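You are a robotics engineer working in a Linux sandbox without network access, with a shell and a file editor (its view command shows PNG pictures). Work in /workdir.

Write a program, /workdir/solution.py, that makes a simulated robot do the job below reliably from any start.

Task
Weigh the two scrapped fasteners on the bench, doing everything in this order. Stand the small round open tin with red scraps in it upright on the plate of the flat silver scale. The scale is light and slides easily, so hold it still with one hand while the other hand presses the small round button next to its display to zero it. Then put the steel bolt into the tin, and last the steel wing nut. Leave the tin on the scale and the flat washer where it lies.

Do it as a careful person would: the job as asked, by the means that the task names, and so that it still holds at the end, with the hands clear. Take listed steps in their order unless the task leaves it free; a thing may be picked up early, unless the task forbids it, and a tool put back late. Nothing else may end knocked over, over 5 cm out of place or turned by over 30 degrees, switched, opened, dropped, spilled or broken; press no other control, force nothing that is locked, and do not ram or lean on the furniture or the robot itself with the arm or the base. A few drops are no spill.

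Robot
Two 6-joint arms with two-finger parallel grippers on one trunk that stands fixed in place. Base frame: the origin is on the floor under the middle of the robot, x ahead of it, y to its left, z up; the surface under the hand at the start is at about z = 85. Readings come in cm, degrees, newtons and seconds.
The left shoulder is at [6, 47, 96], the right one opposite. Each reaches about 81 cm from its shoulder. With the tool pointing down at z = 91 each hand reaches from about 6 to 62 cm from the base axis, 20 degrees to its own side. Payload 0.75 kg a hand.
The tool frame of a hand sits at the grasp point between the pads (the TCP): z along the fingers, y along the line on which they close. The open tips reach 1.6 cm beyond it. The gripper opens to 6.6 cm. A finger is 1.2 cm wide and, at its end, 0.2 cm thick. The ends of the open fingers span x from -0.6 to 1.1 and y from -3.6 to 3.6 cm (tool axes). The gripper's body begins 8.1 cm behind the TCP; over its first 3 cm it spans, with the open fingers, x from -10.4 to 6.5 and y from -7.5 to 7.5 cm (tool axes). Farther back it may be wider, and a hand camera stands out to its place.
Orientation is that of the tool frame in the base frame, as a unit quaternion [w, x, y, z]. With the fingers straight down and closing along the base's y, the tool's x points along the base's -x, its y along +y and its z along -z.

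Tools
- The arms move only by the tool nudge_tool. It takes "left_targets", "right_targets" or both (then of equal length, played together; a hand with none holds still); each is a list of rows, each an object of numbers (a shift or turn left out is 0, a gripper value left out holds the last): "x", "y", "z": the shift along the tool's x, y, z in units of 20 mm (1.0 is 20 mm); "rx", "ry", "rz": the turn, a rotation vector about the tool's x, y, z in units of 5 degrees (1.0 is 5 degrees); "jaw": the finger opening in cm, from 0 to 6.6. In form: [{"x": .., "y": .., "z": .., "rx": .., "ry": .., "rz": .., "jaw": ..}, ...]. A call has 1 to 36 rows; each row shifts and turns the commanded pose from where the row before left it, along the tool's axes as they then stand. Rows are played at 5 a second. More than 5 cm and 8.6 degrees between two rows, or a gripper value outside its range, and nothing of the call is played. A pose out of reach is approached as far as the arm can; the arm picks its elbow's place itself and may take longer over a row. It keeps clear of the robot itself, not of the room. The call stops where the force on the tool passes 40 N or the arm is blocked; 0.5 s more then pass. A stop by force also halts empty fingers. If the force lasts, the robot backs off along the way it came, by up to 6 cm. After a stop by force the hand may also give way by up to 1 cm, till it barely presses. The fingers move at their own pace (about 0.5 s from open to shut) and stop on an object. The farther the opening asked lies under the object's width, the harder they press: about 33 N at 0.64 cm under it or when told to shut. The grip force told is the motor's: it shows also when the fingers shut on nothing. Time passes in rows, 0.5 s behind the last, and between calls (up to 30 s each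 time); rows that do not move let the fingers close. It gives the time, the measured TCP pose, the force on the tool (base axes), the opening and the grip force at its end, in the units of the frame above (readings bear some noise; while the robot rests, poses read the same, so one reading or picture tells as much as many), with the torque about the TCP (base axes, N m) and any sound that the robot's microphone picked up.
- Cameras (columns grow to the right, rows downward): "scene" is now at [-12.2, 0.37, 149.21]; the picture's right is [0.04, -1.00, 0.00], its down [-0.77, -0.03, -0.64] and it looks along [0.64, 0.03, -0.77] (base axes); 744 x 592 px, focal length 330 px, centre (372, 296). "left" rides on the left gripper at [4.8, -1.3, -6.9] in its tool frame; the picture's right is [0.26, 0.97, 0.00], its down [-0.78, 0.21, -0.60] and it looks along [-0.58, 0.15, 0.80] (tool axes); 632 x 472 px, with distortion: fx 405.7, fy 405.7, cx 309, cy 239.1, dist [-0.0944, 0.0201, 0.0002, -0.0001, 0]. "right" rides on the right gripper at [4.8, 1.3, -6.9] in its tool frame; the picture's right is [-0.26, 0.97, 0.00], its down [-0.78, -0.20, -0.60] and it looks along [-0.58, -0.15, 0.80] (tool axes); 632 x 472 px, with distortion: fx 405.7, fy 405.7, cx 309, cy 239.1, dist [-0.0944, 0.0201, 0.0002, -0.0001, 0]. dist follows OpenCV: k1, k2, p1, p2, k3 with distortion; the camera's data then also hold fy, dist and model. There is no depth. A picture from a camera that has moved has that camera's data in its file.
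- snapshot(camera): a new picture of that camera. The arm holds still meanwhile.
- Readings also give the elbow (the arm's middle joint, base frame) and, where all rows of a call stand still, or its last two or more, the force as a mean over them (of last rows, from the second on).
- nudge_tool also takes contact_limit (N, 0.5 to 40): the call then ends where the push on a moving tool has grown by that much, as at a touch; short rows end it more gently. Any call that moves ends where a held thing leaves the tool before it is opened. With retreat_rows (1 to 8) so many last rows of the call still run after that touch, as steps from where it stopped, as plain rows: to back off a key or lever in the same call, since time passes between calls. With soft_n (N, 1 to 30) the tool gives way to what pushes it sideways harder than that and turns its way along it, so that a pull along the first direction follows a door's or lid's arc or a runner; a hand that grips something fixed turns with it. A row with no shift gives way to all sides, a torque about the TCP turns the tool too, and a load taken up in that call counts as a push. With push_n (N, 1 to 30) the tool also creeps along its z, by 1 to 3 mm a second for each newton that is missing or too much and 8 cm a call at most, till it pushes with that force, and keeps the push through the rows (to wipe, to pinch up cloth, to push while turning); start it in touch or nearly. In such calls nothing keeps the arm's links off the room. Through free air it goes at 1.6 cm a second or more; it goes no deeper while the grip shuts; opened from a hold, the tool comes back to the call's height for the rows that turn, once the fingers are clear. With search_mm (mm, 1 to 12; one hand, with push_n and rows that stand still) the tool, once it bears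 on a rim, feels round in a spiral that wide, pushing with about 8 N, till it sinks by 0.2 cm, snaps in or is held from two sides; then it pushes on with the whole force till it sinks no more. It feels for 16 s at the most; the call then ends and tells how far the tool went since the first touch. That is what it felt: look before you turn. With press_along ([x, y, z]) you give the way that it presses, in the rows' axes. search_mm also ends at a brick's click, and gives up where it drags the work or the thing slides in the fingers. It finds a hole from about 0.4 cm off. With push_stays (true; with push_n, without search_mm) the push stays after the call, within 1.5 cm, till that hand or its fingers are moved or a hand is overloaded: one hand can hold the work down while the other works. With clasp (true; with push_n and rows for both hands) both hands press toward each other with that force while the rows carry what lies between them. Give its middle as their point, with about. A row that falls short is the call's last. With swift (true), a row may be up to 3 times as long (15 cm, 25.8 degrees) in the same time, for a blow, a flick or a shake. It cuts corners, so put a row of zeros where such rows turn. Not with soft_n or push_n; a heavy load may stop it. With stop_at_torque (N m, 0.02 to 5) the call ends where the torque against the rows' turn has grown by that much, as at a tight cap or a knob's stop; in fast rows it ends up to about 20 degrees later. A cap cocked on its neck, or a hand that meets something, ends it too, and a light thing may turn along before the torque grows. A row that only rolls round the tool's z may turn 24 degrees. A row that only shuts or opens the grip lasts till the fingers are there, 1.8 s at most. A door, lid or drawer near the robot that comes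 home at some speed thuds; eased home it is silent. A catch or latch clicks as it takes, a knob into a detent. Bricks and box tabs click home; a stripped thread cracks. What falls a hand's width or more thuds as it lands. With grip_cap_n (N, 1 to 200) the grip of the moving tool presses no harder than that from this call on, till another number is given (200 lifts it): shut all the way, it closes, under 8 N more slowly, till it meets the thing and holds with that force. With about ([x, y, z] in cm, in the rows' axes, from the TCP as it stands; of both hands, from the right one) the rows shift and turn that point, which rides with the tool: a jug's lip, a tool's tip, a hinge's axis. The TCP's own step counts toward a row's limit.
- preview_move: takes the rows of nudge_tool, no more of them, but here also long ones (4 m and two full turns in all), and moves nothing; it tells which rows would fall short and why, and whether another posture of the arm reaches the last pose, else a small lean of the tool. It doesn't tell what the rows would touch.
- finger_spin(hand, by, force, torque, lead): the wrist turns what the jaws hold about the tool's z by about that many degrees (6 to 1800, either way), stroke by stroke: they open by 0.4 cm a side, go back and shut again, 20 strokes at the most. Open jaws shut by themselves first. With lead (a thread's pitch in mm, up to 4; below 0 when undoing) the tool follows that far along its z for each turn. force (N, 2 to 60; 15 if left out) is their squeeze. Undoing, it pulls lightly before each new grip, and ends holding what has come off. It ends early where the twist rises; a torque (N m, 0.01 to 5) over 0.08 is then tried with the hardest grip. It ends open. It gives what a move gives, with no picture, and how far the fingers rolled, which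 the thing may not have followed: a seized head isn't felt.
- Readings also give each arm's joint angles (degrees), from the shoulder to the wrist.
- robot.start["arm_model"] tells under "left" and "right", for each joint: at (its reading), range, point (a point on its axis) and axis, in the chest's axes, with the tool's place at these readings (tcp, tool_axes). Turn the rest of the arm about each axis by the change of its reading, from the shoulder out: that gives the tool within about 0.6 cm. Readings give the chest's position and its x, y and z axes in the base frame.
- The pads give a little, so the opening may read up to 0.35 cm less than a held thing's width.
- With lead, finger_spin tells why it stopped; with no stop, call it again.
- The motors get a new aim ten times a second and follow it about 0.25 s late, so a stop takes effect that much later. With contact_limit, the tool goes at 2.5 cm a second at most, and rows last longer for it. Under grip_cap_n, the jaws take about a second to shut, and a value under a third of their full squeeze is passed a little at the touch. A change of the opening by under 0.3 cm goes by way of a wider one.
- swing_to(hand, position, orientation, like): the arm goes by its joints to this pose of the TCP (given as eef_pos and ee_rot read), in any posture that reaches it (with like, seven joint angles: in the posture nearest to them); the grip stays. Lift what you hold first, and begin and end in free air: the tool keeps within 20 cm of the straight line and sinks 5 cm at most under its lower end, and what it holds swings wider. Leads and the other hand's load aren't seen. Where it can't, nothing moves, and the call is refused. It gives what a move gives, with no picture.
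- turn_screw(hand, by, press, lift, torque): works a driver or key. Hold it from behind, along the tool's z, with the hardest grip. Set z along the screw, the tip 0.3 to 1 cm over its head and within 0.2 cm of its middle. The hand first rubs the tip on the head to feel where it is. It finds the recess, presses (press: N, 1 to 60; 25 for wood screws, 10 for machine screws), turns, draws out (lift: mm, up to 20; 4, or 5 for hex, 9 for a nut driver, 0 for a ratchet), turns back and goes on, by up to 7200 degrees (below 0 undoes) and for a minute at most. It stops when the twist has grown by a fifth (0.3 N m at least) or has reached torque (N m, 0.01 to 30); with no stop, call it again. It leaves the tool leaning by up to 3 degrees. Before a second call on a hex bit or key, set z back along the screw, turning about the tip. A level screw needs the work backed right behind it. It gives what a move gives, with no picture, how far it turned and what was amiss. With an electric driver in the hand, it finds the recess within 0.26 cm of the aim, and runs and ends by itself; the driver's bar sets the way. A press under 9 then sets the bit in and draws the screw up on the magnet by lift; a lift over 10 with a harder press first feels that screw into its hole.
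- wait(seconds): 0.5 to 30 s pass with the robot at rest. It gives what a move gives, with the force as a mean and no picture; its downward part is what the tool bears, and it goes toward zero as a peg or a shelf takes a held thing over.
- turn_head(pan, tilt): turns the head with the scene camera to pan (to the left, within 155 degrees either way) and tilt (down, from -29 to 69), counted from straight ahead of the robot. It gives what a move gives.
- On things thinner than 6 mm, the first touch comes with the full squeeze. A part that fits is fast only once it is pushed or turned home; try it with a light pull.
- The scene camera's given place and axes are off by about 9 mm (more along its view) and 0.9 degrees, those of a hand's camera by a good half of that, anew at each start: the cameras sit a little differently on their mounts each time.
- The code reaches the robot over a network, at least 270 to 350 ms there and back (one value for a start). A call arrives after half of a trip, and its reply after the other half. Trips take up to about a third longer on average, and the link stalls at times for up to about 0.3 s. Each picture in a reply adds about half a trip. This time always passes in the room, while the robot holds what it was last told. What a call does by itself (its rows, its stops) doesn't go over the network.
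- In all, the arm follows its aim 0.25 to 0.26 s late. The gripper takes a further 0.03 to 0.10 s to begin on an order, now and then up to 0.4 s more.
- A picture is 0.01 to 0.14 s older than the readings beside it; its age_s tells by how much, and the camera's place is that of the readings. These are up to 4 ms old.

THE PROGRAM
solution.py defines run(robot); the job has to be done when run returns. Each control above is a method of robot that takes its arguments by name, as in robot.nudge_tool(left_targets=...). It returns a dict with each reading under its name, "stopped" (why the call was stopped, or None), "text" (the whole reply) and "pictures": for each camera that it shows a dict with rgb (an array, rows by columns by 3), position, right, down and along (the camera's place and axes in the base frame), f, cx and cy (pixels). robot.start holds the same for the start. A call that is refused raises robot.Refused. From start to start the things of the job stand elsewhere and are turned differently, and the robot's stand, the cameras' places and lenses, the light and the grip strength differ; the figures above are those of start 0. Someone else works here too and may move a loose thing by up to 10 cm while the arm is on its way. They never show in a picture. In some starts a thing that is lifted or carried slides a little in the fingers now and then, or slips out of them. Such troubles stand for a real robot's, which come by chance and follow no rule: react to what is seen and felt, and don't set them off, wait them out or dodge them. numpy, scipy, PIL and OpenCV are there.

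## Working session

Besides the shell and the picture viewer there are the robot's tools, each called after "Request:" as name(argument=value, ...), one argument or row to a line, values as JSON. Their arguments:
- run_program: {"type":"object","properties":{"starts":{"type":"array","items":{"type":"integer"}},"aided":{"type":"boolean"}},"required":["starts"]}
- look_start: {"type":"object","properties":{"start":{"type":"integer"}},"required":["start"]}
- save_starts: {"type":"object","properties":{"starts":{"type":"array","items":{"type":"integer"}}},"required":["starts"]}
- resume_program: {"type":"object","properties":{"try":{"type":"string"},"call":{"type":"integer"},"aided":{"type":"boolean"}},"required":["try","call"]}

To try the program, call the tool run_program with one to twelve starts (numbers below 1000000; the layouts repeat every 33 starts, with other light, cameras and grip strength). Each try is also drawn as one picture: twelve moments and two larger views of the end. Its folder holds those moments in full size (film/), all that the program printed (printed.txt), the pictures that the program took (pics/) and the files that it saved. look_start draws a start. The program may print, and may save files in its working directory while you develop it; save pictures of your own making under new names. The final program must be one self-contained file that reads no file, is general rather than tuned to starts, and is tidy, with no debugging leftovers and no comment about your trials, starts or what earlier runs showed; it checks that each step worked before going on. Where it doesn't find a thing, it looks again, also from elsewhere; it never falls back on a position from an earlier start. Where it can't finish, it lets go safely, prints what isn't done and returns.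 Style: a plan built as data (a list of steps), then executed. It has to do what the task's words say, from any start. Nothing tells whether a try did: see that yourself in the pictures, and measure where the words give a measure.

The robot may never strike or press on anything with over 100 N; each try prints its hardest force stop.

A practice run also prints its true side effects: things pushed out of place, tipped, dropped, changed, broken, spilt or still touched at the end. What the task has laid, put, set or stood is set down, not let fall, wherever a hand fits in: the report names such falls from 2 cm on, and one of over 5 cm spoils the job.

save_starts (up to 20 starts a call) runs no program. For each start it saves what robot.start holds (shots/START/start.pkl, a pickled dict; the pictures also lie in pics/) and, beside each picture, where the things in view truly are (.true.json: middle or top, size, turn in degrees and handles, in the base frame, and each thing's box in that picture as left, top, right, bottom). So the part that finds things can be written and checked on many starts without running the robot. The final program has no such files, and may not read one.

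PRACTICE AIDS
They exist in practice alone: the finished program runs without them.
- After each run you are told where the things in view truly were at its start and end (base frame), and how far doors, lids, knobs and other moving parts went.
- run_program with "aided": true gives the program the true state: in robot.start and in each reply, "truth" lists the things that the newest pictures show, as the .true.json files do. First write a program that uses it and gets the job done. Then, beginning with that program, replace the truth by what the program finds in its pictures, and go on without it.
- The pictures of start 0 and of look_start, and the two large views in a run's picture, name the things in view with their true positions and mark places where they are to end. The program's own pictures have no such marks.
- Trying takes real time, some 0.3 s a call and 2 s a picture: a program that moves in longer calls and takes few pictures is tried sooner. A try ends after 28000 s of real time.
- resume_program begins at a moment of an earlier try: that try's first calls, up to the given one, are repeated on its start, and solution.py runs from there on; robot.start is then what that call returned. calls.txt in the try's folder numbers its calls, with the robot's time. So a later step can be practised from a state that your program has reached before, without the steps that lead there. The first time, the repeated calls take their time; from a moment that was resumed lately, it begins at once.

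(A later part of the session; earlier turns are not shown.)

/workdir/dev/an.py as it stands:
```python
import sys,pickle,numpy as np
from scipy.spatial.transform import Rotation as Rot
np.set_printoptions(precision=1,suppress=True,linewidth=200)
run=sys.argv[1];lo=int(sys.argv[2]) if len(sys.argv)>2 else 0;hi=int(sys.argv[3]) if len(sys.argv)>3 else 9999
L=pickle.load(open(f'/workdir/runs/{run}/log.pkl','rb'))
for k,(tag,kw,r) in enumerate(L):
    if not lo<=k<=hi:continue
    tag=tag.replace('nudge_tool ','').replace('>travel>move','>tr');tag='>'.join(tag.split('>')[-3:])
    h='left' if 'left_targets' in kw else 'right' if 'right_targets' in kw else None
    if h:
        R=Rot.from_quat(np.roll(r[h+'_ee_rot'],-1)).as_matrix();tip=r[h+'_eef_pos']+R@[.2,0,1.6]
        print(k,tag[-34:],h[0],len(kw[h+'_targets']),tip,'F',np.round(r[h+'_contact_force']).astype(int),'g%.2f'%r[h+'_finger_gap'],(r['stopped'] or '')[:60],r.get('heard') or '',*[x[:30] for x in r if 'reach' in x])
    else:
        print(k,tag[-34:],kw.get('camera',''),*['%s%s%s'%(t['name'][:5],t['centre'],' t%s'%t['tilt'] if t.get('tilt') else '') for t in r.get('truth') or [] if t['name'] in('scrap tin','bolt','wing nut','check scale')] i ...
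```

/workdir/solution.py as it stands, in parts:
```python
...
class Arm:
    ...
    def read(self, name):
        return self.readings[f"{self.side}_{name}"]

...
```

```bash
cd /workdir && cat src/f_job.py
```

```text
# ---------------------------------------------------------------- the job

class Job:
    """The robot at the bench. `scale` and `tin` are where the scene camera saw them last."""

    def __init__(self, robot):
        self.robot, self.readings = robot, dict(robot.start)
        self.left, self.right = self.arms = [Arm(robot, self.readings, side) for side in ("left", "right")]
        self.head = self.scene = self.scale = self.tin = self.display = None
        self.last_seen = {}

    def other(self, arm):
        return self.right if arm is self.left else self.left

    def park(self, arm):
        """Move a hand aside, empty and wide open, where it hides nothing."""
        if arm.holds():
            self.put_back(arm)
        arm.picked_at = None
        aside = Pose(arm.shoulder + (19.0, 3.0 * np.sign(arm.shoulder[1]), 12.0))
        arm.travel(aside, SAFE_HEIGHT, 3.0)
        arm.set_jaw(WIDE_OPEN)

    # Finding things

    def scene_view(self, head):
        if head != self.head:
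            self.robot.turn_head(pan=head[0], tilt=head[1])
            self.head = head
        return View(self.robot.snapshot(camera="scene")["pictures"]["scene"])

    def survey(self, heads=HEAD_POSES):
        """Find the scale and the tin with the scene camera."""
        for arm in self.arms:
            self.park(arm)
        for head in heads:
            view = self.scene_view(head)
            scale = find(view, SCALE_OUTLINE, (*BENCH_MIDDLE, PLATE), BENCH_HALF, range(-90, 91, 6))
            tin = find(view, TIN_OUTLINE, (*BENCH_MIDDLE, PLATE + TIN_HEIGHT), BENCH_HALF)
            if scale_gap(scale.place, tin.place) > -2:
                tin = fit(view, TIN_OUTLINE, np.r_[crossing(view, tin.place[:3], BENCH + TIN_HEIGHT), 0])
            if scale.support > 0.45 and tin.support > 0.45:
                self.scene, self.scale, self.tin = view, scale.place, tin.place
                return
        raise StepFailed("the scale or the upright tin can't be seen")

    def tin_on_pan(self):
        local = (self.tin[:3] - on_thing(self.scale, PAN)) @ turn(self.scale[3] * UP)
        return np.abs(local[:2]).max() < 3.0

    def scale_views(self, arm):
        """Hand camera views of the whole scale, each with the scale's place. They also calibrate that arm."""
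        for distance, twist in ((26, 0), (28, 35), (28, -35)):
            expected = self.scale + arm.scene_offset
            arm.travel(arm.viewpoint(on_thing(expected, (-6.5, 0, 0)), distance, expected[3] + twist), SAFE_HEIGHT, 2.0)
            view = arm.look()
            sighting = find(view, SCALE_OUTLINE, expected, (13, 13), expected[3] + np.arange(-21, 22, 3),
                            height_doubt=2.0, tilt_doubt=5.0)
            if arm.calibrated and sighting.support > 0.55:
                place = arm.learn(view, sighting, PLATE)
                if apart(place, self.scale) > 5.5:
                    raise StepFailed("the scale has been moved")
                arm.scene_offset = (place - self.scale) * (1, 1, 0, 1)
                yield view, place

    def sight_scale(self, arm):
        for _, place in self.scale_views(arm):
            return place
        raise StepFailed(f"the {arm.side} camera doesn't find the scale")

    def ready(self, arm):
        if not arm.scene_offset.any():
            self.sight_scale(arm)

    def sight_tin(self, arm, expected, half):
        sighting = find(arm.look(), TIN_OUTLINE, expected, (half, half), height_doubt=0.3, tilt_doubt=0.4)
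        if sighting.support < 0.55:
            raise StepFailed("the tin isn't where it was seen")
        return sighting.place

    def likely_spots(self, part, surface):
        """Where the scene camera suggests that a fastener lies."""
        blobs = spot_blobs(self.scene, BENCH_MIDDLE, BENCH_HALF, surface, self.scale, self.tin)
        blobs = [blob for blob in blobs if blob.width > 1.5 and blob.length < 9]
        blobs.sort(key=lambda blob: -blob.length if part is BOLT else blob.shade)
        return [blob.place for blob in blobs[:4]]

    def other_spots(self, part):
        """What the scene camera suggests with the head turned elsewhere, then spots all over the bench."""
        for head in HEAD_POSES[1:]:
            self.survey([head] + HEAD_POSES)
            yield from self.likely_spots(part, BENCH)
        spots = level_grid((42, 0, BENCH + PART_HEIGHT), (14, 45), 14).reshape(-1, 3)
        last = self.last_seen.get(part.name, self.scale)
        for spot in sorted(spots, key=lambda spot: apart(spot, last)):
            if scale_gap(self.scale, spot) > -4:
                yield np.r_[spot, 0]

    def sight_part(self, arm, part, near):
        surface = BENCH if near[2] < PLATE else PLATE
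        return find_part(arm.look(), part, near, surface, self.scale + arm.scene_offset, self.tin + arm.scene_offset,
                         part.name in self.last_seen)

    def free_spot(self):
        """A clear spot on the bench that both hands reach, for passing a thing from one to the other."""
        step = 0.25
        grid = level_grid((*BENCH_MIDDLE, BENCH), BENCH_HALF, step)
        free = open_bench(self.scene, grid, step, self.scale, self.tin)
        for blob in spot_blobs(self.scene, BENCH_MIDDLE, BENCH_HALF, BENCH, self.scale, self.tin):
            free &= np.linalg.norm((grid - blob.place[:3])[..., :2], axis=-1) > 3.0
        room = cv2.distanceTransform(np.pad(free, 1).astype(np.uint8), cv2.DIST_L2, 3)[1:-1, 1:-1] * step
        stretch = np.max([np.linalg.norm((grid - arm.shoulder)[..., :2], axis=-1) for arm in self.arms], 0)
        return np.r_[grid.reshape(-1, 3)[(stretch + 5 * np.maximum(6.5 - room, 0)).argmin()], 0]

    # Handling things

    def grip(self, arm, name, carry_height):
        arm.set_jaw(0.0)
        arm.picked_at, arm.carry_height = arm.pose(), carry_height
        self.check_grip(arm, name)

    def check_grip(self, arm, name):
        if not arm.holds():
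            raise StepFailed(f"the {name} isn't in the {arm.side} hand")

    def let_go(self, arm, opening):
        arm.set_jaw(opening)
        arm.picked_at = None

    def set_down(self, arm, pose):
        """From above a pose, lower what the hand holds until it rests there, and let go."""
        arm.land(pose, 3.0, 0.7)
        self.let_go(arm, PINCH_JAW)
        arm.move(arm.pose().drawn_back(4.0), 1.5, 1.5)

    def put_back(self, arm):
        """Return what a hand holds to where it was picked up."""
        spot = arm.picked_at
        if apart(spot.tip, arm.pose().tip) > 2:
            arm.travel(spot.shifted(4.0 * UP), arm.carry_height, 1.5, 2.0)
        self.set_down(arm, spot)

    def recover(self):
        """Put back whatever is held and take both hands out of the way."""
        for arm in self.arms:
            for _ in range(3):
                try:
                    self.park(arm)
                    break
                except (StepFailed, self.robot.Refused) as trouble:
                    print(f"While backing off: {trouble}")

    # The tin

    def stand_tin(self):
        for _ in range(3):
            self.survey()
            if self.tin_on_pan():
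                return
            self.carry_tin(*self.plan_tin_move())
        raise StepFailed("the tin doesn't stand on the plate")

    def plan_tin_move(self):
        """The arm that moves the tin next, and where to: the plate or, if that is too far, a spot on the way."""
        pan = on_thing(self.scale, PAN)
        pull = -sum(max(apart(pan, arm.shoulder) - 58, 0) * heading(arm.azimuth(pan)) for arm in self.arms)
        goal = np.r_[pan + pull * 1.8 / max(np.linalg.norm(pull), 1.8) + TIN_HEIGHT * UP, 0]
        arm = min(self.arms, key=lambda arm: apart(self.tin, arm.shoulder))
        self.ready(arm)
        leans = [plan_tin_carry(each, self.tin + each.scene_offset, goal + each.scene_offset)[0]
                 for each in (arm, self.other(arm))]
        if leans[1] + 10 < leans[0]:
            self.park(arm)
            return self.other(arm), goal
        return arm, goal if leans[0] <= MAX_TIN_LEAN else self.free_spot() + (0, 0, TIN_HEIGHT, 0)

    def carry_tin(self, arm, goal):
        self.ready(arm)
        tin, goal = self.tin + arm.scene_offset, goal + arm.scene_offset
        arm.travel(arm.viewpoint(tin, 21), SAFE_HEIGHT, 2.0)
        tin = self.sight_tin(arm, tin, 12)
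        arm.set_jaw(PINCH_JAW)
        _, start, end = plan_tin_carry(arm, tin, goal)
        if start is None:
            raise StepFailed("the tin or its goal is out of reach")
        arm.travel(wall_pinch(arm, tin, *start).drawn_back(PINCH_DEPTH + 3.3), SAFE_HEIGHT)
        seen = self.sight_tin(arm, tin, 4)
        if apart(seen, tin) > 2:
            raise StepFailed("the tin has been moved")
        pinch = wall_pinch(arm, seen, *start)
        above = pinch.drawn_back(PINCH_DEPTH + 1.3)
        arm.move(above, 0.3)
        if arm.lower(above, pinch) > 0.9:
            raise StepFailed("the fingers didn't get astride the tin's wall")
        foot_to_tip = arm.pose().tip[2] - seen[2] + TIN_HEIGHT
        self.grip(arm, "tin", PLATE + 2.6 + foot_to_tip)

        landing = wall_pinch(arm, goal, *end).at_height(goal[2] - TIN_HEIGHT + foot_to_tip)
        arm.move(arm.pose().at_height(arm.carry_height), 0.5, 1.2)
        self.check_grip(arm, "tin")
        corner = arm.pose().toward(landing.at_height(arm.carry_height), 0.6)
        corner.tip[0] = min(corner.tip[0], pinch.tip[0])
        for pose in (corner, landing.at_height(arm.carry_height)):
            arm.move(pose, 1.5, 2.0)
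            self.check_grip(arm, "tin")
        now = fit(self.scene_view(self.head), SCALE_OUTLINE, self.scale)
        if now.support < 0.25 or apart(now.place, self.scale) > 0.8:
            raise StepFailed("the scale has been moved")
        self.set_down(arm, landing)

    # The scale

    def touch_scale(self, arm, scale, spot, force, **options):
        """Set a hand's shut fingertips on a spot of the scale."""
        tin = self.tin + arm.scene_offset
        arm.set_jaw(0.0)
        arm.travel(plan_fingertip(arm, scale, spot, tin).above, SAFE_HEIGHT)
        sighting = find(arm.look(), SCALE_OUTLINE, scale, (2.5, 2.5), scale[3] + np.arange(-6, 7, 3), height_doubt=0.3)
        if sighting.support < 0.5:
            raise StepFailed("the scale isn't where it was seen")
        at = plan_fingertip(arm, sighting.place, spot, tin).at
        if abs(arm.land(at, force, **options)) > 1.2:
            raise StepFailed(f"the {arm.side} hand didn't meet the scale")
        return sighting.place

    def zero_scale(self):
        self.stand_tin()
        presser, holder = self.right, self.left
        scale = self.sight_scale(presser)
        self.park(presser)
        self.touch_scale(holder, self.sight_scale(holder), HOLD_SPOT, 6.0, push_stays=True)
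        self.touch_scale(presser, scale, BUTTON, 4.0)
        presser.move(presser.pose().at_height(PLATE + 5.0), 1.5)
        self.robot.wait(seconds=2.0)
        self.park(presser)
        self.display = self.look_at_display(presser)
        if not shows_zero(self.display):
            raise StepFailed("the display doesn't show zero")

    def look_at_display(self, first):
        """The text on the display, from the first view without glare or else from the one with least."""
        best = Text(np.inf, None)
        for arm in (first, self.other(first)):
            self.park(self.other(arm))
            for view, scale in self.scale_views(arm):
                best = min(best, read_display(view, scale), key=lambda text: text.glare)
                if best.glare < 0.33:
                    return best.ink
        if best.ink is None:
            raise StepFailed("the display can't be read")
        return best.ink

    def weight_added(self, arm):
        """Whether the display has changed since it was noted last; if so, it is noted anew."""
        ink = self.look_at_display(arm)
        if same_text(ink, self.display):
            return False
        self.display = ink
        return True

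    # The fasteners

    def put_in_tin(self, part):
        for _ in range(3):
            self.stand_tin()
            found = self.find_fastener(part, self.likely_spots(part, BENCH))
            if found is None and part.name in self.last_seen:
                # It has left the fingers: onto the scale, into the tin or somewhere out of sight.
                corners = on_thing(self.scale, [(x, y, PART_HEIGHT) for x in (-6, 6) for y in (-6, 6)])
                found = self.find_fastener(part, self.likely_spots(part, PLATE) + [np.r_[xyz, 0] for xyz in corners])
                if found is None and self.weight_added(self.right):
                    return
            found = found or self.find_fastener(part, self.other_spots(part))
            if found is None:
                raise StepFailed(f"the {part.name} can't be found")
            arm, place, relay = found
            load = self.pick_up(arm, part, place)
            if relay:
                self.pass_on(arm, part)
            else:
                self.insert(arm, part, load)
                if self.weight_added(arm):
                    return
                raise StepFailed(f"the display shows no weight of the {part.name}")
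        raise StepFailed(f"the {part.name} is still on the bench")

    def choose_arm(self, part, place):
        """The arm that picks a fastener up, and whether it had better pass it on to the other arm."""
        grips, insertions = {}, {}
        for arm in self.arms:
            scale, tin = self.scale + arm.scene_offset, self.tin + arm.scene_offset
            grips[arm] = plan_part_grip(arm, part, place + arm.scene_offset, scale, tin).cost
            insertions[arm] = plan_insertion(arm, held_shape(part, 0), tin).cost
        options = [(grips[arm] + (RELAY_COST + insertions[self.other(arm)] if relay else insertions[arm]), arm, relay)
                   for arm in self.arms for relay in (False, True)]
        cost, arm, relay = min(options, key=lambda option: option[0])
        return (arm if np.isfinite(cost) else None), relay

    def find_fastener(self, part, spots):
        """Look closely at these spots until the fastener shows: (arm, place, whether to pass it on), or None."""
        for spot in spots:
            arm, relay = self.choose_arm(part, spot)
            if arm is None:
                continue
            self.park(self.other(arm))
            near = spot + arm.scene_offset
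            arm.travel(arm.viewpoint(near, 21), SAFE_HEIGHT, 2.0)
            place = self.sight_part(arm, part, near)
            if place is not None:
                return arm, place, relay
        return None

    def pick_up(self, arm, part, place):
        """Returns the held fastener's shape in the tool frame."""
        scale, tin = self.scale + arm.scene_offset, self.tin + arm.scene_offset
        arm.set_jaw(PART_JAW)
        for _ in range(3):
            way = plan_part_grip(arm, part, place, scale, tin)
            if way is NO_WAY:
                raise StepFailed(f"the {part.name} lies out of the {arm.side} hand's reach")
            arm.travel(way.above, SAFE_HEIGHT, 0.6)
            before, place = place, self.sight_part(arm, part, place)
            if place is None:
                raise StepFailed(f"the {part.name} isn't where it was seen")
            twist = wrap(place[3] - before[3], 180)
            if apart(place, before) < 1.5 and abs(twist) < 20:
                break
        at = Pose(way.at.tip + place[:3] - before[:3], way.at.yaw + twist, way.at.lean)
        arm.set_jaw(way.jaw)
        self.last_seen[part.name] = place
        if abs(arm.land(at, 3.0)) > 1.5:
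            raise StepFailed(f"the fingers didn't get down beside the {part.name}")
        if abs(at.axes[2, 1]) > 0.1:
            # Slanted fingers leave the bench as they close, so they follow it down once more.
            arm.set_jaw(1.8)
            arm.touch_down(at.tip[2], 3.0)
        self.grip(arm, part.name, SAFE_HEIGHT + 0.5)
        if arm.read("finger_gap") > part.thickest:
            raise StepFailed(f"the {part.name} sits awry in the fingers")
        arm.move(arm.pose().drawn_back(3.0), 1.2, 1.5)
        self.check_grip(arm, part.name)
        return held_shape(part, at.lean @ heading(at.yaw)[:2])

    def pass_on(self, arm, part):
        spot = self.free_spot() + arm.scene_offset
        grip = arm.picked_at
        twist = wrap(arm.azimuth(spot) - arm.azimuth(grip.tip))
        landing = Pose((*spot[:2], grip.tip[2] if grip.tip[2] < PLATE else grip.tip[2] - PLATE + BENCH),
                       grip.yaw + twist, turn(twist * UP)[:2, :2] @ grip.lean)
        clear_way = scale_gap(self.scale + arm.scene_offset, np.linspace(grip.tip, landing.tip, 20)).min() > 7
        arm.travel(landing.shifted(4.0 * UP), BENCH + 5.0 if clear_way else arm.carry_height, 1.5, 2.0)
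        self.check_grip(arm, part.name)
        self.set_down(arm, landing)
        self.last_seen[part.name] = spot

    def insert(self, arm, part, load):
        tin = self.tin + arm.scene_offset
        way = plan_insertion(arm, load, tin)
        if way is NO_WAY:
            raise StepFailed(f"the {arm.side} hand can't reach into the tin")
        arm.travel(way.above, arm.carry_height, 1.0, 2.0)
        self.check_grip(arm, part.name)
        seen = self.sight_tin(arm, tin, 4)
        way = plan_insertion(arm, load, seen)
        if way is NO_WAY:
            raise StepFailed(f"the {arm.side} hand can't reach into the tin")
        arm.move(way.above, 0.35, 1.5)
        short = arm.lower(way.above, way.at)
        self.check_grip(arm, part.name)
        if short > 2.0:
            arm.move(way.above)
            raise StepFailed(f"the {part.name} met something on its way into the tin")
        self.let_go(arm, min(arm.read("finger_gap") + 0.8, RELEASE_JAW + 0.3))
        arm.move(way.above, 1.5, 1.5)
        arm.move(way.above.at_height(SAFE_HEIGHT), 1.5)
        arm.set_jaw(WIDE_OPEN)

    def clear_hands(self):
        self.survey()
        if not self.tin_on_pan():
            raise StepFailed("the tin no longer stands on the plate")


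Step = namedtuple("Step", "goal action arguments")
PLAN = [
    Step("stand the tin on the scale", Job.stand_tin, ()),
    Step("hold the scale and zero it", Job.zero_scale, ()),
    Step("put the bolt into the tin", Job.put_in_tin, (BOLT,)),
    Step("put the wing nut into the tin", Job.put_in_tin, (WING_NUT,)),
    Step("leave the tin on the scale with the hands clear", Job.clear_hands, ()),
]


def run(robot):
    job = Job(robot)
    for index, step in enumerate(PLAN):
        for _ in range(ATTEMPTS):
            try:
                step.action(job, *step.arguments)
                print(f"Done: {step.goal}")
                break
            except (StepFailed, robot.Refused) as trouble:
                print(f"Trying to {step.goal}: {trouble}")
                job.recover()
        else:
            print("Not done: " + "; ".join(step.goal for step in PLAN[index:]))
            return
```

```bash
cd /workdir && python - <<'E'
s=open('dev/audit.py').read()
lines=[l for l in s.split('\n') if "out.append(f\"{n[-3:]}@" not in l]
open('dev/audit.py','w').write('\n'.join(lines))
E
cat build.sh; cat dev/tail_log.py; ./build.sh dev; wc -l solution.py; ls runs | tail -5
```

```text
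#!/bin/bash
cd /workdir; cat src/[a-f]_*.py > solution.py; [ "$1" = dev ] && cat dev/tail_log.py >> solution.py; python -c "import solution"


# ---- development only: log every call
import pickle as _pickle
np.set_printoptions(precision=2, suppress=True, linewidth=200)
class _Proxy:
    def __init__(s, robot):
        s._r = robot; s.start = robot.start; s.Refused = robot.Refused; s.log = [("start", {}, dict(robot.start))]; s.tag = ""; s.truth = {}
        s._note(robot.start)
    def _note(s, rep):
        for t in rep.get("truth") or []: s.truth[t["name"]] = t
    def __getattr__(s, name):
        f = getattr(s._r, name)
        def call(**kw):
            rep = f(**kw); s._note(rep)
            import traceback
            tag = s.tag or ">".join(fr.name for fr in traceback.extract_stack()[:-1] if "solution" in fr.filename and fr.name not in ("run", "_inner_run", "<module>", "command", "glide"))
            s.log.append((name + " " + tag, kw, dict(rep)))
            return rep
        return call
_inner_run = run
def run(robot):
    p = _Proxy(robot)
    try:
        _inner_run(p)
    finally:
        _pickle.dump(p.log, open("log.pkl", "wb"))
1246 solution.py
011_start145
011_start146
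011_start148
011_start154
011_start155
```

Request:
run_program(
  starts=[143,154,165,167,171,174],
  aided=true,
)

```text
start 143: the program ran to its end; ended at 337 s after 199 calls; force stops 0; side effects: none; picture: runs/012_start143/film.png
truly, at the start (base frame, cm): scrap tin middle [33.4, 56.5, 88.5], turned 75.0 degrees; check scale pan top [36.1, 17.5, 86.8], turned -96.0 degrees; check scale middle [34.3, 17.7, 85.9], turned -96.0 degrees; check scale tare button middle [25.1, 13.2, 86.9], slid to -0.0 (shut 0.0, open 0.2); bolt middle [44.0, -9.4, 85.9], turned -32.0 degrees; wing nut middle [56.1, 3.5, 86.0], turned 130.0 degrees; washer middle [27.0, 37.0, 85.1], turned -90.0 degrees; used post cap middle [35.2, 55.4, 86.0], turned 75.0 degrees; used post cap middle [33.4, 56.5, 86.0], turned 75.0 degrees; used post cap middle [31.6, 57.6, 86.0], turned 75.0 degrees
truly, at the end (base frame, cm): scrap tin middle [35.0, 15.8, 90.3], turned 74.0 degrees; check scale middle [34.3, 17.7, 85.9], turned -96.0 degrees; check scale tare button middle [25.2, 13.2, 86.9], slid to -0.0 (shut 0.0, open 0.2); bolt middle [35.1, 16.7, 88.5], turned -47.0 degrees; wing nut middle [33.0, 16.0, 88.9], turned -170.0 degrees; washer middle [27.0, 37.0, 85.1], turned -90.0 degrees; used post cap middle [34.3, 14.9, 87.8], turned 61.0 degrees; used post cap middle [36.7, 14.4, 87.8], turned 70.0 degrees; dark tray middle [61.5, 53.0, 87.5], turned -88.0 degrees
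truly, parts that move: check scale tare button slides from 0 (shut) to 2 (open) mm: -0 at the start, -0 to 2 on the way, -0 at the end; right bench drawer slides from 0 (shut) to 380 (open) mm: 0 at the start, 0 to 0 on the way, 0 at the end; lane dial turns from -135 (shut) to 135 (open) degrees: -135 at the start, -135 to -135 on the way, -135 at the end; direction dial turns from -40 (shut) to 40 (open) degrees: 40 at the start, 40 to 40 on the way, 40 at the end; START key slides from 0 (shut) to 5 (open) mm: -0 at the start, -0 to -0 on the way, -0 at the end; power switch of the date coder turns from 8 (shut) to -8 (open) degrees: 8 at the start, 8 to 8 on the way, 8 at the end; lever of the date coder turns from 90 (shut) to 0 (open) degrees: 90 at the start, 90 to 90 on the way, 90 at the end; clamp dial turns from -40 (shut) to 40 (open) degrees: -40 at the start, -40 to -40 on the way, -40 at the end
Done: stand the tin on the scale
Done: hold the scale and zero it
Done: put the bolt into the tin
Done: put the wing nut into the tin
Done: leave the tin on the scale with the hands clear

start 154: the program ran to its end; ended at 385 s after 235 calls; force stops 0; side effects: none; picture: runs/012_start154/film.png
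truly, at the start (base frame, cm): scrap tin middle [35.9, 45.8, 88.5], turned 152.0 degrees; check scale pan top [39.4, 16.4, 86.8], turned -65.0 degrees; check scale middle [37.8, 15.6, 85.9], turned -65.0 degrees; check scale tare button middle [32.4, 6.9, 86.9], slid to -0.0 (shut 0.0, open 0.2); bolt middle [22.3, -15.2, 85.9], turned -150.0 degrees; wing nut middle [35.7, -12.0, 86.0], turned 63.0 degrees; used post cap middle [34.4, 44.3, 86.0], turned 152.0 degrees; used post cap middle [35.9, 45.8, 86.0], turned 152.0 degrees; used post cap middle [37.4, 47.3, 86.0], turned 152.0 degrees; washer middle [27.0, 34.3, 85.1], turned -90.0 degrees; dark tray middle [61.5, 53.0, 87.5], turned -88.0 degrees
truly, at the end (base frame, cm): scrap tin middle [38.3, 15.2, 90.3], turned 149.0 degrees; check scale pan top [39.4, 16.4, 86.8], turned -64.0 degrees; check scale middle [37.8, 15.6, 85.9], turned -64.0 degrees; check scale tare button middle [32.4, 6.9, 86.9], slid to -0.0 (shut 0.0, open 0.2); bolt middle [37.8, 15.8, 89.0], turned -44.0 degrees; wing nut middle [38.0, 15.5, 90.3], turned 133.0 degrees; washer middle [27.0, 34.3, 85.1], turned -90.0 degrees; used post cap middle [39.6, 16.6, 87.8], turned 148.0 degrees; dark tray middle [61.5, 53.0, 87.5], turned -88.0 degrees
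truly, parts that move: check scale tare button slides from 0 (shut) to 2 (open) mm: -0 at the start, -0 to 2 on the way, -0 at the end; right bench drawer slides from 0 (shut) to 380 (open) mm: 0 at the start, 0 to 0 on the way, 0 at the end; lane dial turns from -135 (shut) to 135 (open) degrees: -135 at the start, -135 to -135 on the way, -135 at the end
Done: stand the tin on the scale
Done: hold the scale and zero it
Trying to put the bolt into the tin: the bolt isn't where it was seen
Done: put the bolt into the tin
Done: put the wing nut into the tin
Done: leave the tin on the scale with the hands clear

start 165: the program ran to its end; ended at 254 s after 146 calls; force stops 0; side effects: none; picture: runs/012_start165/film.png
truly, at the start (base frame, cm): scrap tin middle [27.9, 32.0, 88.5], turned -127.0 degrees; check scale pan top [30.3, -5.6, 86.8], turned -91.0 degrees; check scale middle [28.5, -5.6, 85.9], turned -91.0 degrees; check scale tare button middle [19.8, -11.0, 86.9], slid to -0.0 (shut 0.0, open 0.2); bolt middle [25.7, -27.1, 85.9], turned 165.0 degrees; wing nut middle [47.2, -29.8, 86.0], turned 98.0 degrees; washer middle [22.0, 15.0, 85.1], turned -90.0 degrees; used post cap middle [27.9, 32.0, 86.0], turned -127.0 degrees; used post cap middle [26.7, 33.7, 86.0], turned -127.0 degrees; right bench drawer middle [37.9, 0.0, 71.9], slid to 0.0 (shut 0.0, open 38.0)
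truly, at the end (base frame, cm): scrap tin middle [30.3, -5.7, 90.3], turned -156.0 degrees; check scale middle [28.5, -5.6, 85.9], turned -91.0 degrees; check scale tare button middle [19.8, -11.0, 86.9], slid to -0.0 (shut 0.0, open 0.2); bolt middle [30.5, -6.3, 89.0], turned -119.0 degrees; wing nut middle [30.4, -6.1, 90.3], turned 60.0 degrees; washer middle [22.0, 15.0, 85.1], turned -90.0 degrees; dark tray middle [61.5, 43.0, 87.5], turned -89.0 degrees; sample battery middle [55.3, 76.4, 89.6], turned -88.0 degrees
truly, parts that move: check scale tare button slides from 0 (shut) to 2 (open) mm: -0 at the start, -0 to 2 on the way, -0 at the end; right bench drawer slides from 0 (shut) to 380 (open) mm: 0 at the start, 0 to 0 on the way, 0 at the end; lane dial turns from -135 (shut) to 135 (open) degrees: -135 at the start, -135 to -135 on the way, -135 at the end; direction dial turns from -40 (shut) to 40 (open) degrees: 40 at the start, 40 to 40 on the way, 40 at the end; START key slides from 0 (shut) to 5 (open) mm: -0 at the start, -0 to -0 on the way, -0 at the end; STOP key slides from 0 (shut) to 5 (open) mm: -0 at the start, -0 to -0 on the way, -0 at the end; clamp dial turns from -40 (shut) to 40 (open) degrees: -40 at the start, -40 to -40 on the way, -40 at the end; main switch of the conveyor turns from -40 (shut) to 40 (open) degrees: -40 at the start, -40 to -40 on the way, -40 at the end
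Done: stand the tin on the scale
Done: hold the scale and zero it
Done: put the bolt into the tin
Done: put the wing nut into the tin
Done: leave the tin on the scale with the hands clear

start 167: the program ran to its end; ended at 278 s after 162 calls; force stops 0; side effects: none; picture: runs/012_start167/film.png
truly, at the start (base frame, cm): scrap tin middle [27.7, 28.8, 88.5], turned -35.0 degrees; check scale pan top [39.1, -2.5, 86.8], turned -82.0 degrees; check scale middle [37.3, -2.8, 85.9], turned -82.0 degrees; check scale tare button middle [29.6, -9.5, 86.9], slid to -0.0 (shut 0.0, open 0.2); bolt middle [35.0, -30.4, 85.9], turned 96.0 degrees; wing nut middle [33.7, -22.2, 86.0], turned 53.0 degrees; washer middle [27.0, 12.4, 85.1], turned -90.0 degrees; used post cap middle [27.7, 28.8, 86.0], turned -35.0 degrees; used post cap middle [29.3, 30.1, 86.0], turned -35.0 degrees; right bench drawer middle [37.9, 10.0, 71.9], slid to 0.0 (shut 0.0, open 38.0)
truly, at the end (base frame, cm): scrap tin middle [38.3, -1.6, 90.3], turned -61.0 degrees; check scale middle [37.3, -2.8, 85.9], turned -82.0 degrees; check scale tare button middle [29.6, -9.5, 86.9], slid to -0.0 (shut 0.0, open 0.2); bolt middle [37.5, -1.9, 89.0], turned 54.0 degrees; wing nut middle [39.5, -1.8, 89.0], turned 64.0 degrees; dark tray middle [61.5, 53.0, 87.5], turned -88.0 degrees
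truly, parts that move: check scale tare button slides from 0 (shut) to 2 (open) mm: -0 at the start, -0 to 2 on the way, -0 at the end; right bench drawer slides from 0 (shut) to 380 (open) mm: 0 at the start, 0 to 0 on the way, 0 at the end; direction dial turns from -40 (shut) to 40 (open) degrees: 40 at the start, 40 to 40 on the way, 40 at the end; lane dial turns from -135 (shut) to 135 (open) degrees: -135 at the start, -135 to -135 on the way, -135 at the end
Done: stand the tin on the scale
Done: hold the scale and zero it
Done: put the bolt into the tin
Done: put the wing nut into the tin
Done: leave the tin on the scale with the hands clear

start 171: the program ran to its end; ended at 176 s after 94 calls; force stops 0; side effects: none; picture: runs/012_start171/film.png
truly, at the start (base frame, cm): scrap tin middle [41.2, 19.7, 88.5], turned 125.0 degrees; check scale pan top [55.0, -9.2, 86.8], turned -98.0 degrees; check scale middle [53.2, -8.9, 85.9], turned -98.0 degrees; check scale tare button middle [43.9, -13.1, 86.9], slid to -0.0 (shut 0.0, open 0.2); bolt middle [29.5, -33.6, 85.9], turned -147.0 degrees; wing nut middle [41.7, -25.9, 86.0], turned -164.0 degrees; washer middle [27.0, 7.7, 85.1], turned -90.0 degrees; used post cap middle [41.2, 19.7, 86.0], turned 125.0 degrees; used post cap middle [43.2, 20.4, 86.0], turned 125.0 degrees; right bench drawer middle [37.9, 10.0, 71.9], slid to 0.0 (shut 0.0, open 38.0)
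truly, at the end (base frame, cm): scrap tin middle [53.6, -8.0, 90.3], turned 173.0 degrees; check scale pan top [55.0, -9.2, 86.8], turned -98.0 degrees; check scale middle [53.2, -8.9, 85.9], turned -98.0 degrees; check scale tare button middle [43.9, -13.1, 86.9], slid to -0.0 (shut 0.0, open 0.2); bolt middle [29.5, -33.6, 85.9], turned -147.0 degrees; wing nut middle [41.7, -25.9, 86.0], turned -164.0 degrees; dark tray middle [61.5, 53.0, 87.5], turned -88.0 degrees
truly, parts that move: check scale tare button slides from 0 (shut) to 2 (open) mm: -0 at the start, -0 to -0 on the way, -0 at the end; right bench drawer slides from 0 (shut) to 380 (open) mm: 0 at the start, 0 to 0 on the way, 0 at the end; lane dial turns from -135 (shut) to 135 (open) degrees: -135 at the start, -135 to -135 on the way, -135 at the end; direction dial turns from -40 (shut) to 40 (open) degrees: 40 at the start, 40 to 40 on the way, 40 at the end; power switch of the date coder turns from 8 (shut) to -8 (open) degrees: 8 at the start, 8 to 8 on the way, 8 at the end; clamp dial turns from -40 (shut) to 40 (open) degrees: -40 at the start, -40 to -40 on the way, -40 at the end; main switch of the conveyor turns from -40 (shut) to 40 (open) degrees: -40 at the start, -40 to -40 on the way, -40 at the end; STOP key slides from 0 (shut) to 5 (open) mm: -0 at the start, -0 to -0 on the way, -0 at the end
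Trying to stand the tin on the scale: the tin isn't where it was seen
Trying to stand the tin on the scale: the tin isn't where it was seen
Trying to stand the tin on the scale: the tin isn't where it was seen
Trying to stand the tin on the scale: the tin isn't where it was seen
Trying to stand the tin on the scale: the tin isn't where it was seen
Not done: stand the tin on the scale; hold the scale and zero it; put the bolt into the tin; put the wing nut into the tin; leave the tin on the scale with the hands clear

start 174: the program ran to its end; ended at 311 s after 188 calls; force stops 0; side effects: none; picture: runs/012_start174/film.png
truly, at the start (base frame, cm): scrap tin middle [33.8, 24.3, 88.5], turned 143.0 degrees; check scale pan top [40.6, -3.9, 86.8], turned -95.0 degrees; check scale middle [38.8, -3.7, 85.9], turned -95.0 degrees; check scale tare button middle [29.8, -8.5, 86.9], slid to -0.0 (shut 0.0, open 0.2); bolt middle [42.6, -37.5, 85.9], turned 44.0 degrees; wing nut middle [47.7, -22.3, 86.0], turned -144.0 degrees; washer middle [27.0, 11.0, 85.1], turned -90.0 degrees; used post cap middle [33.8, 24.3, 86.0], turned 143.0 degrees; used post cap middle [35.5, 25.5, 86.0], turned 143.0 degrees; right bench drawer middle [37.9, 5.0, 71.9], slid to 0.0 (shut 0.0, open 38.0)
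truly, at the end (base frame, cm): scrap tin middle [40.2, -1.8, 90.3], turned 112.0 degrees; check scale middle [38.8, -3.7, 85.9], turned -95.0 degrees; check scale tare button middle [29.8, -8.5, 86.9], slid to -0.0 (shut 0.0, open 0.2); bolt middle [40.5, -1.8, 89.0], turned 63.0 degrees; wing nut middle [40.3, -1.9, 90.3], turned -125.0 degrees; dark tray middle [61.5, 48.0, 87.5], turned -89.0 degrees
truly, parts that move: check scale tare button slides from 0 (shut) to 2 (open) mm: -0 at the start, -0 to 2 on the way, -0 at the end; right bench drawer slides from 0 (shut) to 380 (open) mm: 0 at the start, 0 to 0 on the way, 0 at the end; direction dial turns from -40 (shut) to 40 (open) degrees: 40 at the start, 40 to 40 on the way, 40 at the end; START key slides from 0 (shut) to 5 (open) mm: -0 at the start, -0 to -0 on the way, -0 at the end; STOP key slides from 0 (shut) to 5 (open) mm: -0 at the start, -0 to -0 on the way, -0 at the end; lane dial turns from -135 (shut) to 135 (open) degrees: -135 at the start, -135 to -135 on the way, -135 at the end; main switch of the conveyor turns from -40 (shut) to 40 (open) degrees: -40 at the start, -40 to -40 on the way, -40 at the end; clamp dial turns from -40 (shut) to 40 (open) degrees: -40 at the start, -40 to -40 on the way, -40 at the end
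Done: stand the tin on the scale
Done: hold the scale and zero it
Trying to put the bolt into the tin: the bolt isn't where it was seen
Done: put the bolt into the tin
Done: put the wing nut into the tin
Done: leave the tin on the scale with the hands clear
```

```bash
cd /workdir && python dev/audit.py runs/012_start171; python dev/an.py 012_start171 28 60 | cut -c1-170; cat dev/t_tin.py; cat dev/replay.py
```

```text
start171 20:gripl 0.35 z89.3 L5 | 32:down z89.6 L5 | 55:gripr 0.35 z89.4 L1 | 66:down z91.1 L5 | END olt:OUT[ 29.5 -33.6  85.9] nut:OUT[ 41.7 -25.9  86. ]
28 set_down>land>lower l 2 [25.8 -3.9 90.8] F [ 3 -5  6] g0.35  
29 set_down>land>lower l 1 [25.7 -3.7 90.1] F [ 4 -9  6] g0.35  
30 set_down>land>touch_down l 6 [25.7 -3.8 89.6] F [ 2 -5 10] g0.35  
31 set_down>land>touch_down l 6 [25.7 -3.8 89.6] F [ 1 -3  7] g0.35  
32 set_down>let_go>set_jaw l 1 [25.7 -3.7 89.6] F [  4 -12   4] g3.46  
33 carry_tin>set_down>move l 4 [25.4 -3.6 92.5] F [-6 20 -6] g3.46  
34 survey>park>tr l 11 [25.3 -3.3 99.9] F [-10  32 -12] g3.46  
35 survey>park>tr l 16 [ 25.3  11.7 101.2] F [  8 -15   6] g3.46  
36 survey>park>tr l 13 [ 24.7  50.4 107.6] F [ -7  -2 -11] g3.46  
37 survey>park>set_jaw l 1 [ 24.7  50.5 107.7] F [ 1 -1  1] g6.59  
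38 apshot stand_tin>survey>scene_view scene scrap[29.7, -2.4, 88.5] check[53.2, -8.9, 85.9] bolt[29.5, -33.6, 85.9] wing [41.7, -25.9, 86.0]
39 n_head stand_tin>survey>scene_view 
40 apshot stand_tin>survey>scene_view scene scrap[29.7, -2.4, 88.5] check[53.2, -8.9, 85.9] bolt[29.5, -33.6, 85.9] wing [41.7, -25.9, 86.0]
41 n_head stand_tin>survey>scene_view 
42 apshot stand_tin>survey>scene_view scene scrap[29.7, -2.4, 88.5] check[53.2, -8.9, 85.9] bolt[29.5, -33.6, 85.9] wing [41.7, -25.9, 86.0]
43 sight_scale>scale_views>tr r 16 [ 38.6  -7.9 101.4] F [-15 -20 -10] g6.59  
44 sight_scale>scale_views>look right scrap[29.7, -2.4, 88.5] check[53.2, -8.9, 85.9] bolt[29.5, -33.6, 85.9] wing [41.7, -25.9, 86.0]
45 stand_tin>carry_tin>tr r 11 [ 28.3  -6.5 101.3] F [11 21  8] g6.59  
46 carry_tin>sight_tin>look right scrap[29.7, -2.4, 88.5] check[53.2, -8.9, 85.9] bolt[29.5, -33.6, 85.9] wing [41.7, -25.9, 86.0]
47 stand_tin>carry_tin>set_jaw r 1 [ 28.2  -6.4 101.3] F [12 20  6] g3.39  
48 stand_tin>carry_tin>tr r 3 [ 24.5  -1.4 100.6] F [ -8 -22  -8] g3.39  
49 stand_tin>carry_tin>tr r 2 [24.7 -0.4 95.8] F [1 5 7] g3.39  
50 carry_tin>sight_tin>look right scrap[29.7, -2.4, 88.5] check[53.2, -8.9, 85.9] bolt[29.5, -33.6, 85.9] wing [41.7, -25.9, 86.0]
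51 stand_tin>carry_tin>move r 1 [25.1 -0.8 93.2] F [1 3 5] g3.39  
52 stand_tin>carry_tin>lower r 2 [25.3 -1.1 91.7] F [2 5 6] g3.39  
53 stand_tin>carry_tin>lower r 2 [25.4 -0.9 89.9] F [2 5 6] g3.39  
54 stand_tin>carry_tin>lower r 1 [25.5 -1.1 89.5] F [1 5 6] g3.39  
55 carry_tin>grip>set_jaw r 1 [25.6 -1.1 89.4] F [ 0 -1  4] g0.35  
56 stand_tin>carry_tin>move r 4 [25.6 -1.7 91.7] F [-2 -5 -9] g0.35  
57 stand_tin>carry_tin>move r 2 [25.8 -1.3 93.5] F [-1 -1 -9] g0.35  
58 stand_tin>carry_tin>move r 8 [25.4 -6.6 94.1] F [ 8 19  1] g0.32  
59 stand_tin>carry_tin>move r 16 [ 48.3 -11.2  94.1] F [-23 -17  -7] g0.35  
60 stand_tin>carry_tin>move r 7 [ 50.2 -10.5  94. ] F [-27 -20  -9] g0.35  
import sys;sys.path.insert(0,'/workdir/dev')
from replay import *
ims=[];rng=np.random.default_rng(0)
for spec in sys.argv[1:]:
  run,_,ks=spec.partition(':');ks=[int(x) for x in ks.split(',') if x]
  print(run[-2:],end=' ')
  for k,tag,side,mk,T,rgb in cached(run):
    if 'sight_tin' in tag:
        v=mk();t=T['scrap tin'];e=np.r_[t['centre'][:2],t['foot_top_z'][1],0]
        h=12 if np.linalg.norm(v.eye-e[:3])>19 else 4
        s=find(v,TIN_OUTLINE,e,(h,h),height_doubt=.3,tilt_doubt=.4)
        print(k,side[0],'%.1f,%.1f,%.2f'%tuple((s.place-e)[:3]),'%.2f'%s.support,end=' | ')
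        if k not in ks: continue
        im=rgb[...,::-1].copy()
        for p in v.project(on_thing(s.place,TIN_OUTLINE.edges[0].points)): cv2.circle(im,tuple(int(x) for x in p),3,(0,255,0),-1)
        cv2.putText(im,run[-2:]+':'+str(k),(0,30),0,1,(255,0,255),2);ims.append(cv2.resize(im,None,fx=.6,fy=.6,interpolation=cv2.INTER_AREA))
  print()
if ims:
  while len(ims)%3: ims.append(ims[0]*0)
  cv2.imwrite('/workdir/pics/tin.png',np.vstack([np.hstack(ims[i:i+3]) for i in range(0,len(ims),3)]))
"""Replay a logged run through the current src code up to a divergence; collects views. Usage: from replay import *"""
import pickle,glob,numpy as np,cv2
np.set_printoptions(precision=2,suppress=True,linewidth=200)
S={}
for f in sorted(glob.glob('/workdir/src/[a-f]_*.py')): exec(compile(open(f).read(),f,'exec'),S)
globals().update({k:v for k,v in S.items() if not k.startswith('__')})
def load(run): return pickle.load(open(f'/workdir/runs/{run}/log.pkl','rb'))
class Fake:
    class Refused(Exception): pass
    def __init__(s): s.rep=None
    def snapshot(s,camera): return s.rep
def views(run):
    """yield (index, tag, arm or None, view, truth) for every snapshot, with the arms calibrated as the program does"""
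    L=load(run);fk=Fake();rd=dict(L[0][2]);arms={s:Arm(fk,rd,s) for s in('left','right')};truth={}
    for k,(tag,kw,r) in enumerate(L):
        for t in r.get('truth') or []: truth[t['name']]=t
        if tag.startswith('nudge'): rd.update(r)
        if tag.startswith('snapshot'):
            c=kw['camera']
            if c=='scene': yield k,tag,None,View(r['pictures']['scene']),truth;continue
            fk.rep=r;a=arms[c];v=a.look()
            if 'sight_scale' in tag:
                t=truth['check scale'];e=np.r_[t['centre'][:2],PLATE,scale_yaw(t)]
                s=find(v,SCALE_OUTLINE,e,(13,13),e[3]+np.arange(-21,22,3),height_doubt=2.0,tilt_doubt=5.0)
                v.sighting=s
                if s.support>.55: v.scale=a.learn(v,s,PLATE)
            yield k,tag,a,v,truth
def scale_yaw(t): return t['yaw']+90
def cached(run):
    """(k, tag, side, view, truth, rgb) for every snapshot, cached"""
    import os,copy
    fn=f'/workdir/runs/{run}/views2.pkl'
    if not os.path.exists(fn):
        L=load(run);out=[]
        for k,tag,a,v,T in views(run):
            rgb=L[k][2]['pictures'][a.side if a else 'scene']['rgb']
            out.append((k,tag,a and a.side,v.axes,v.eye,v.focal,v.centre,v.k1,v.k2,np.packbits(v.hidden>0),dict(T),rgb))
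        pickle.dump(out,open(fn,'wb'))
    for k,tag,side,axes,eye,focal,centre,k1,k2,hid,T,rgb in pickle.load(open(fn,'rb')):
        def make(axes=axes,eye=eye,focal=focal,centre=centre,k1=k1,k2=k2,hid=hid,rgb=rgb):
            v=View(dict(rgb=rgb,right=axes[:,0],down=axes[:,1],along=axes[:,2],position=eye,f=focal[0],fy=focal[1],cx=centre[0],cy=centre[1],dist=(k1,k2)))
            v.hidden=np.unpackbits(hid)[:rgb.shape[0]*rgb.shape[1]].reshape(rgb.shape[:2]).astype(np.float32);return v
        yield k,tag,side,make,T,rgb
```

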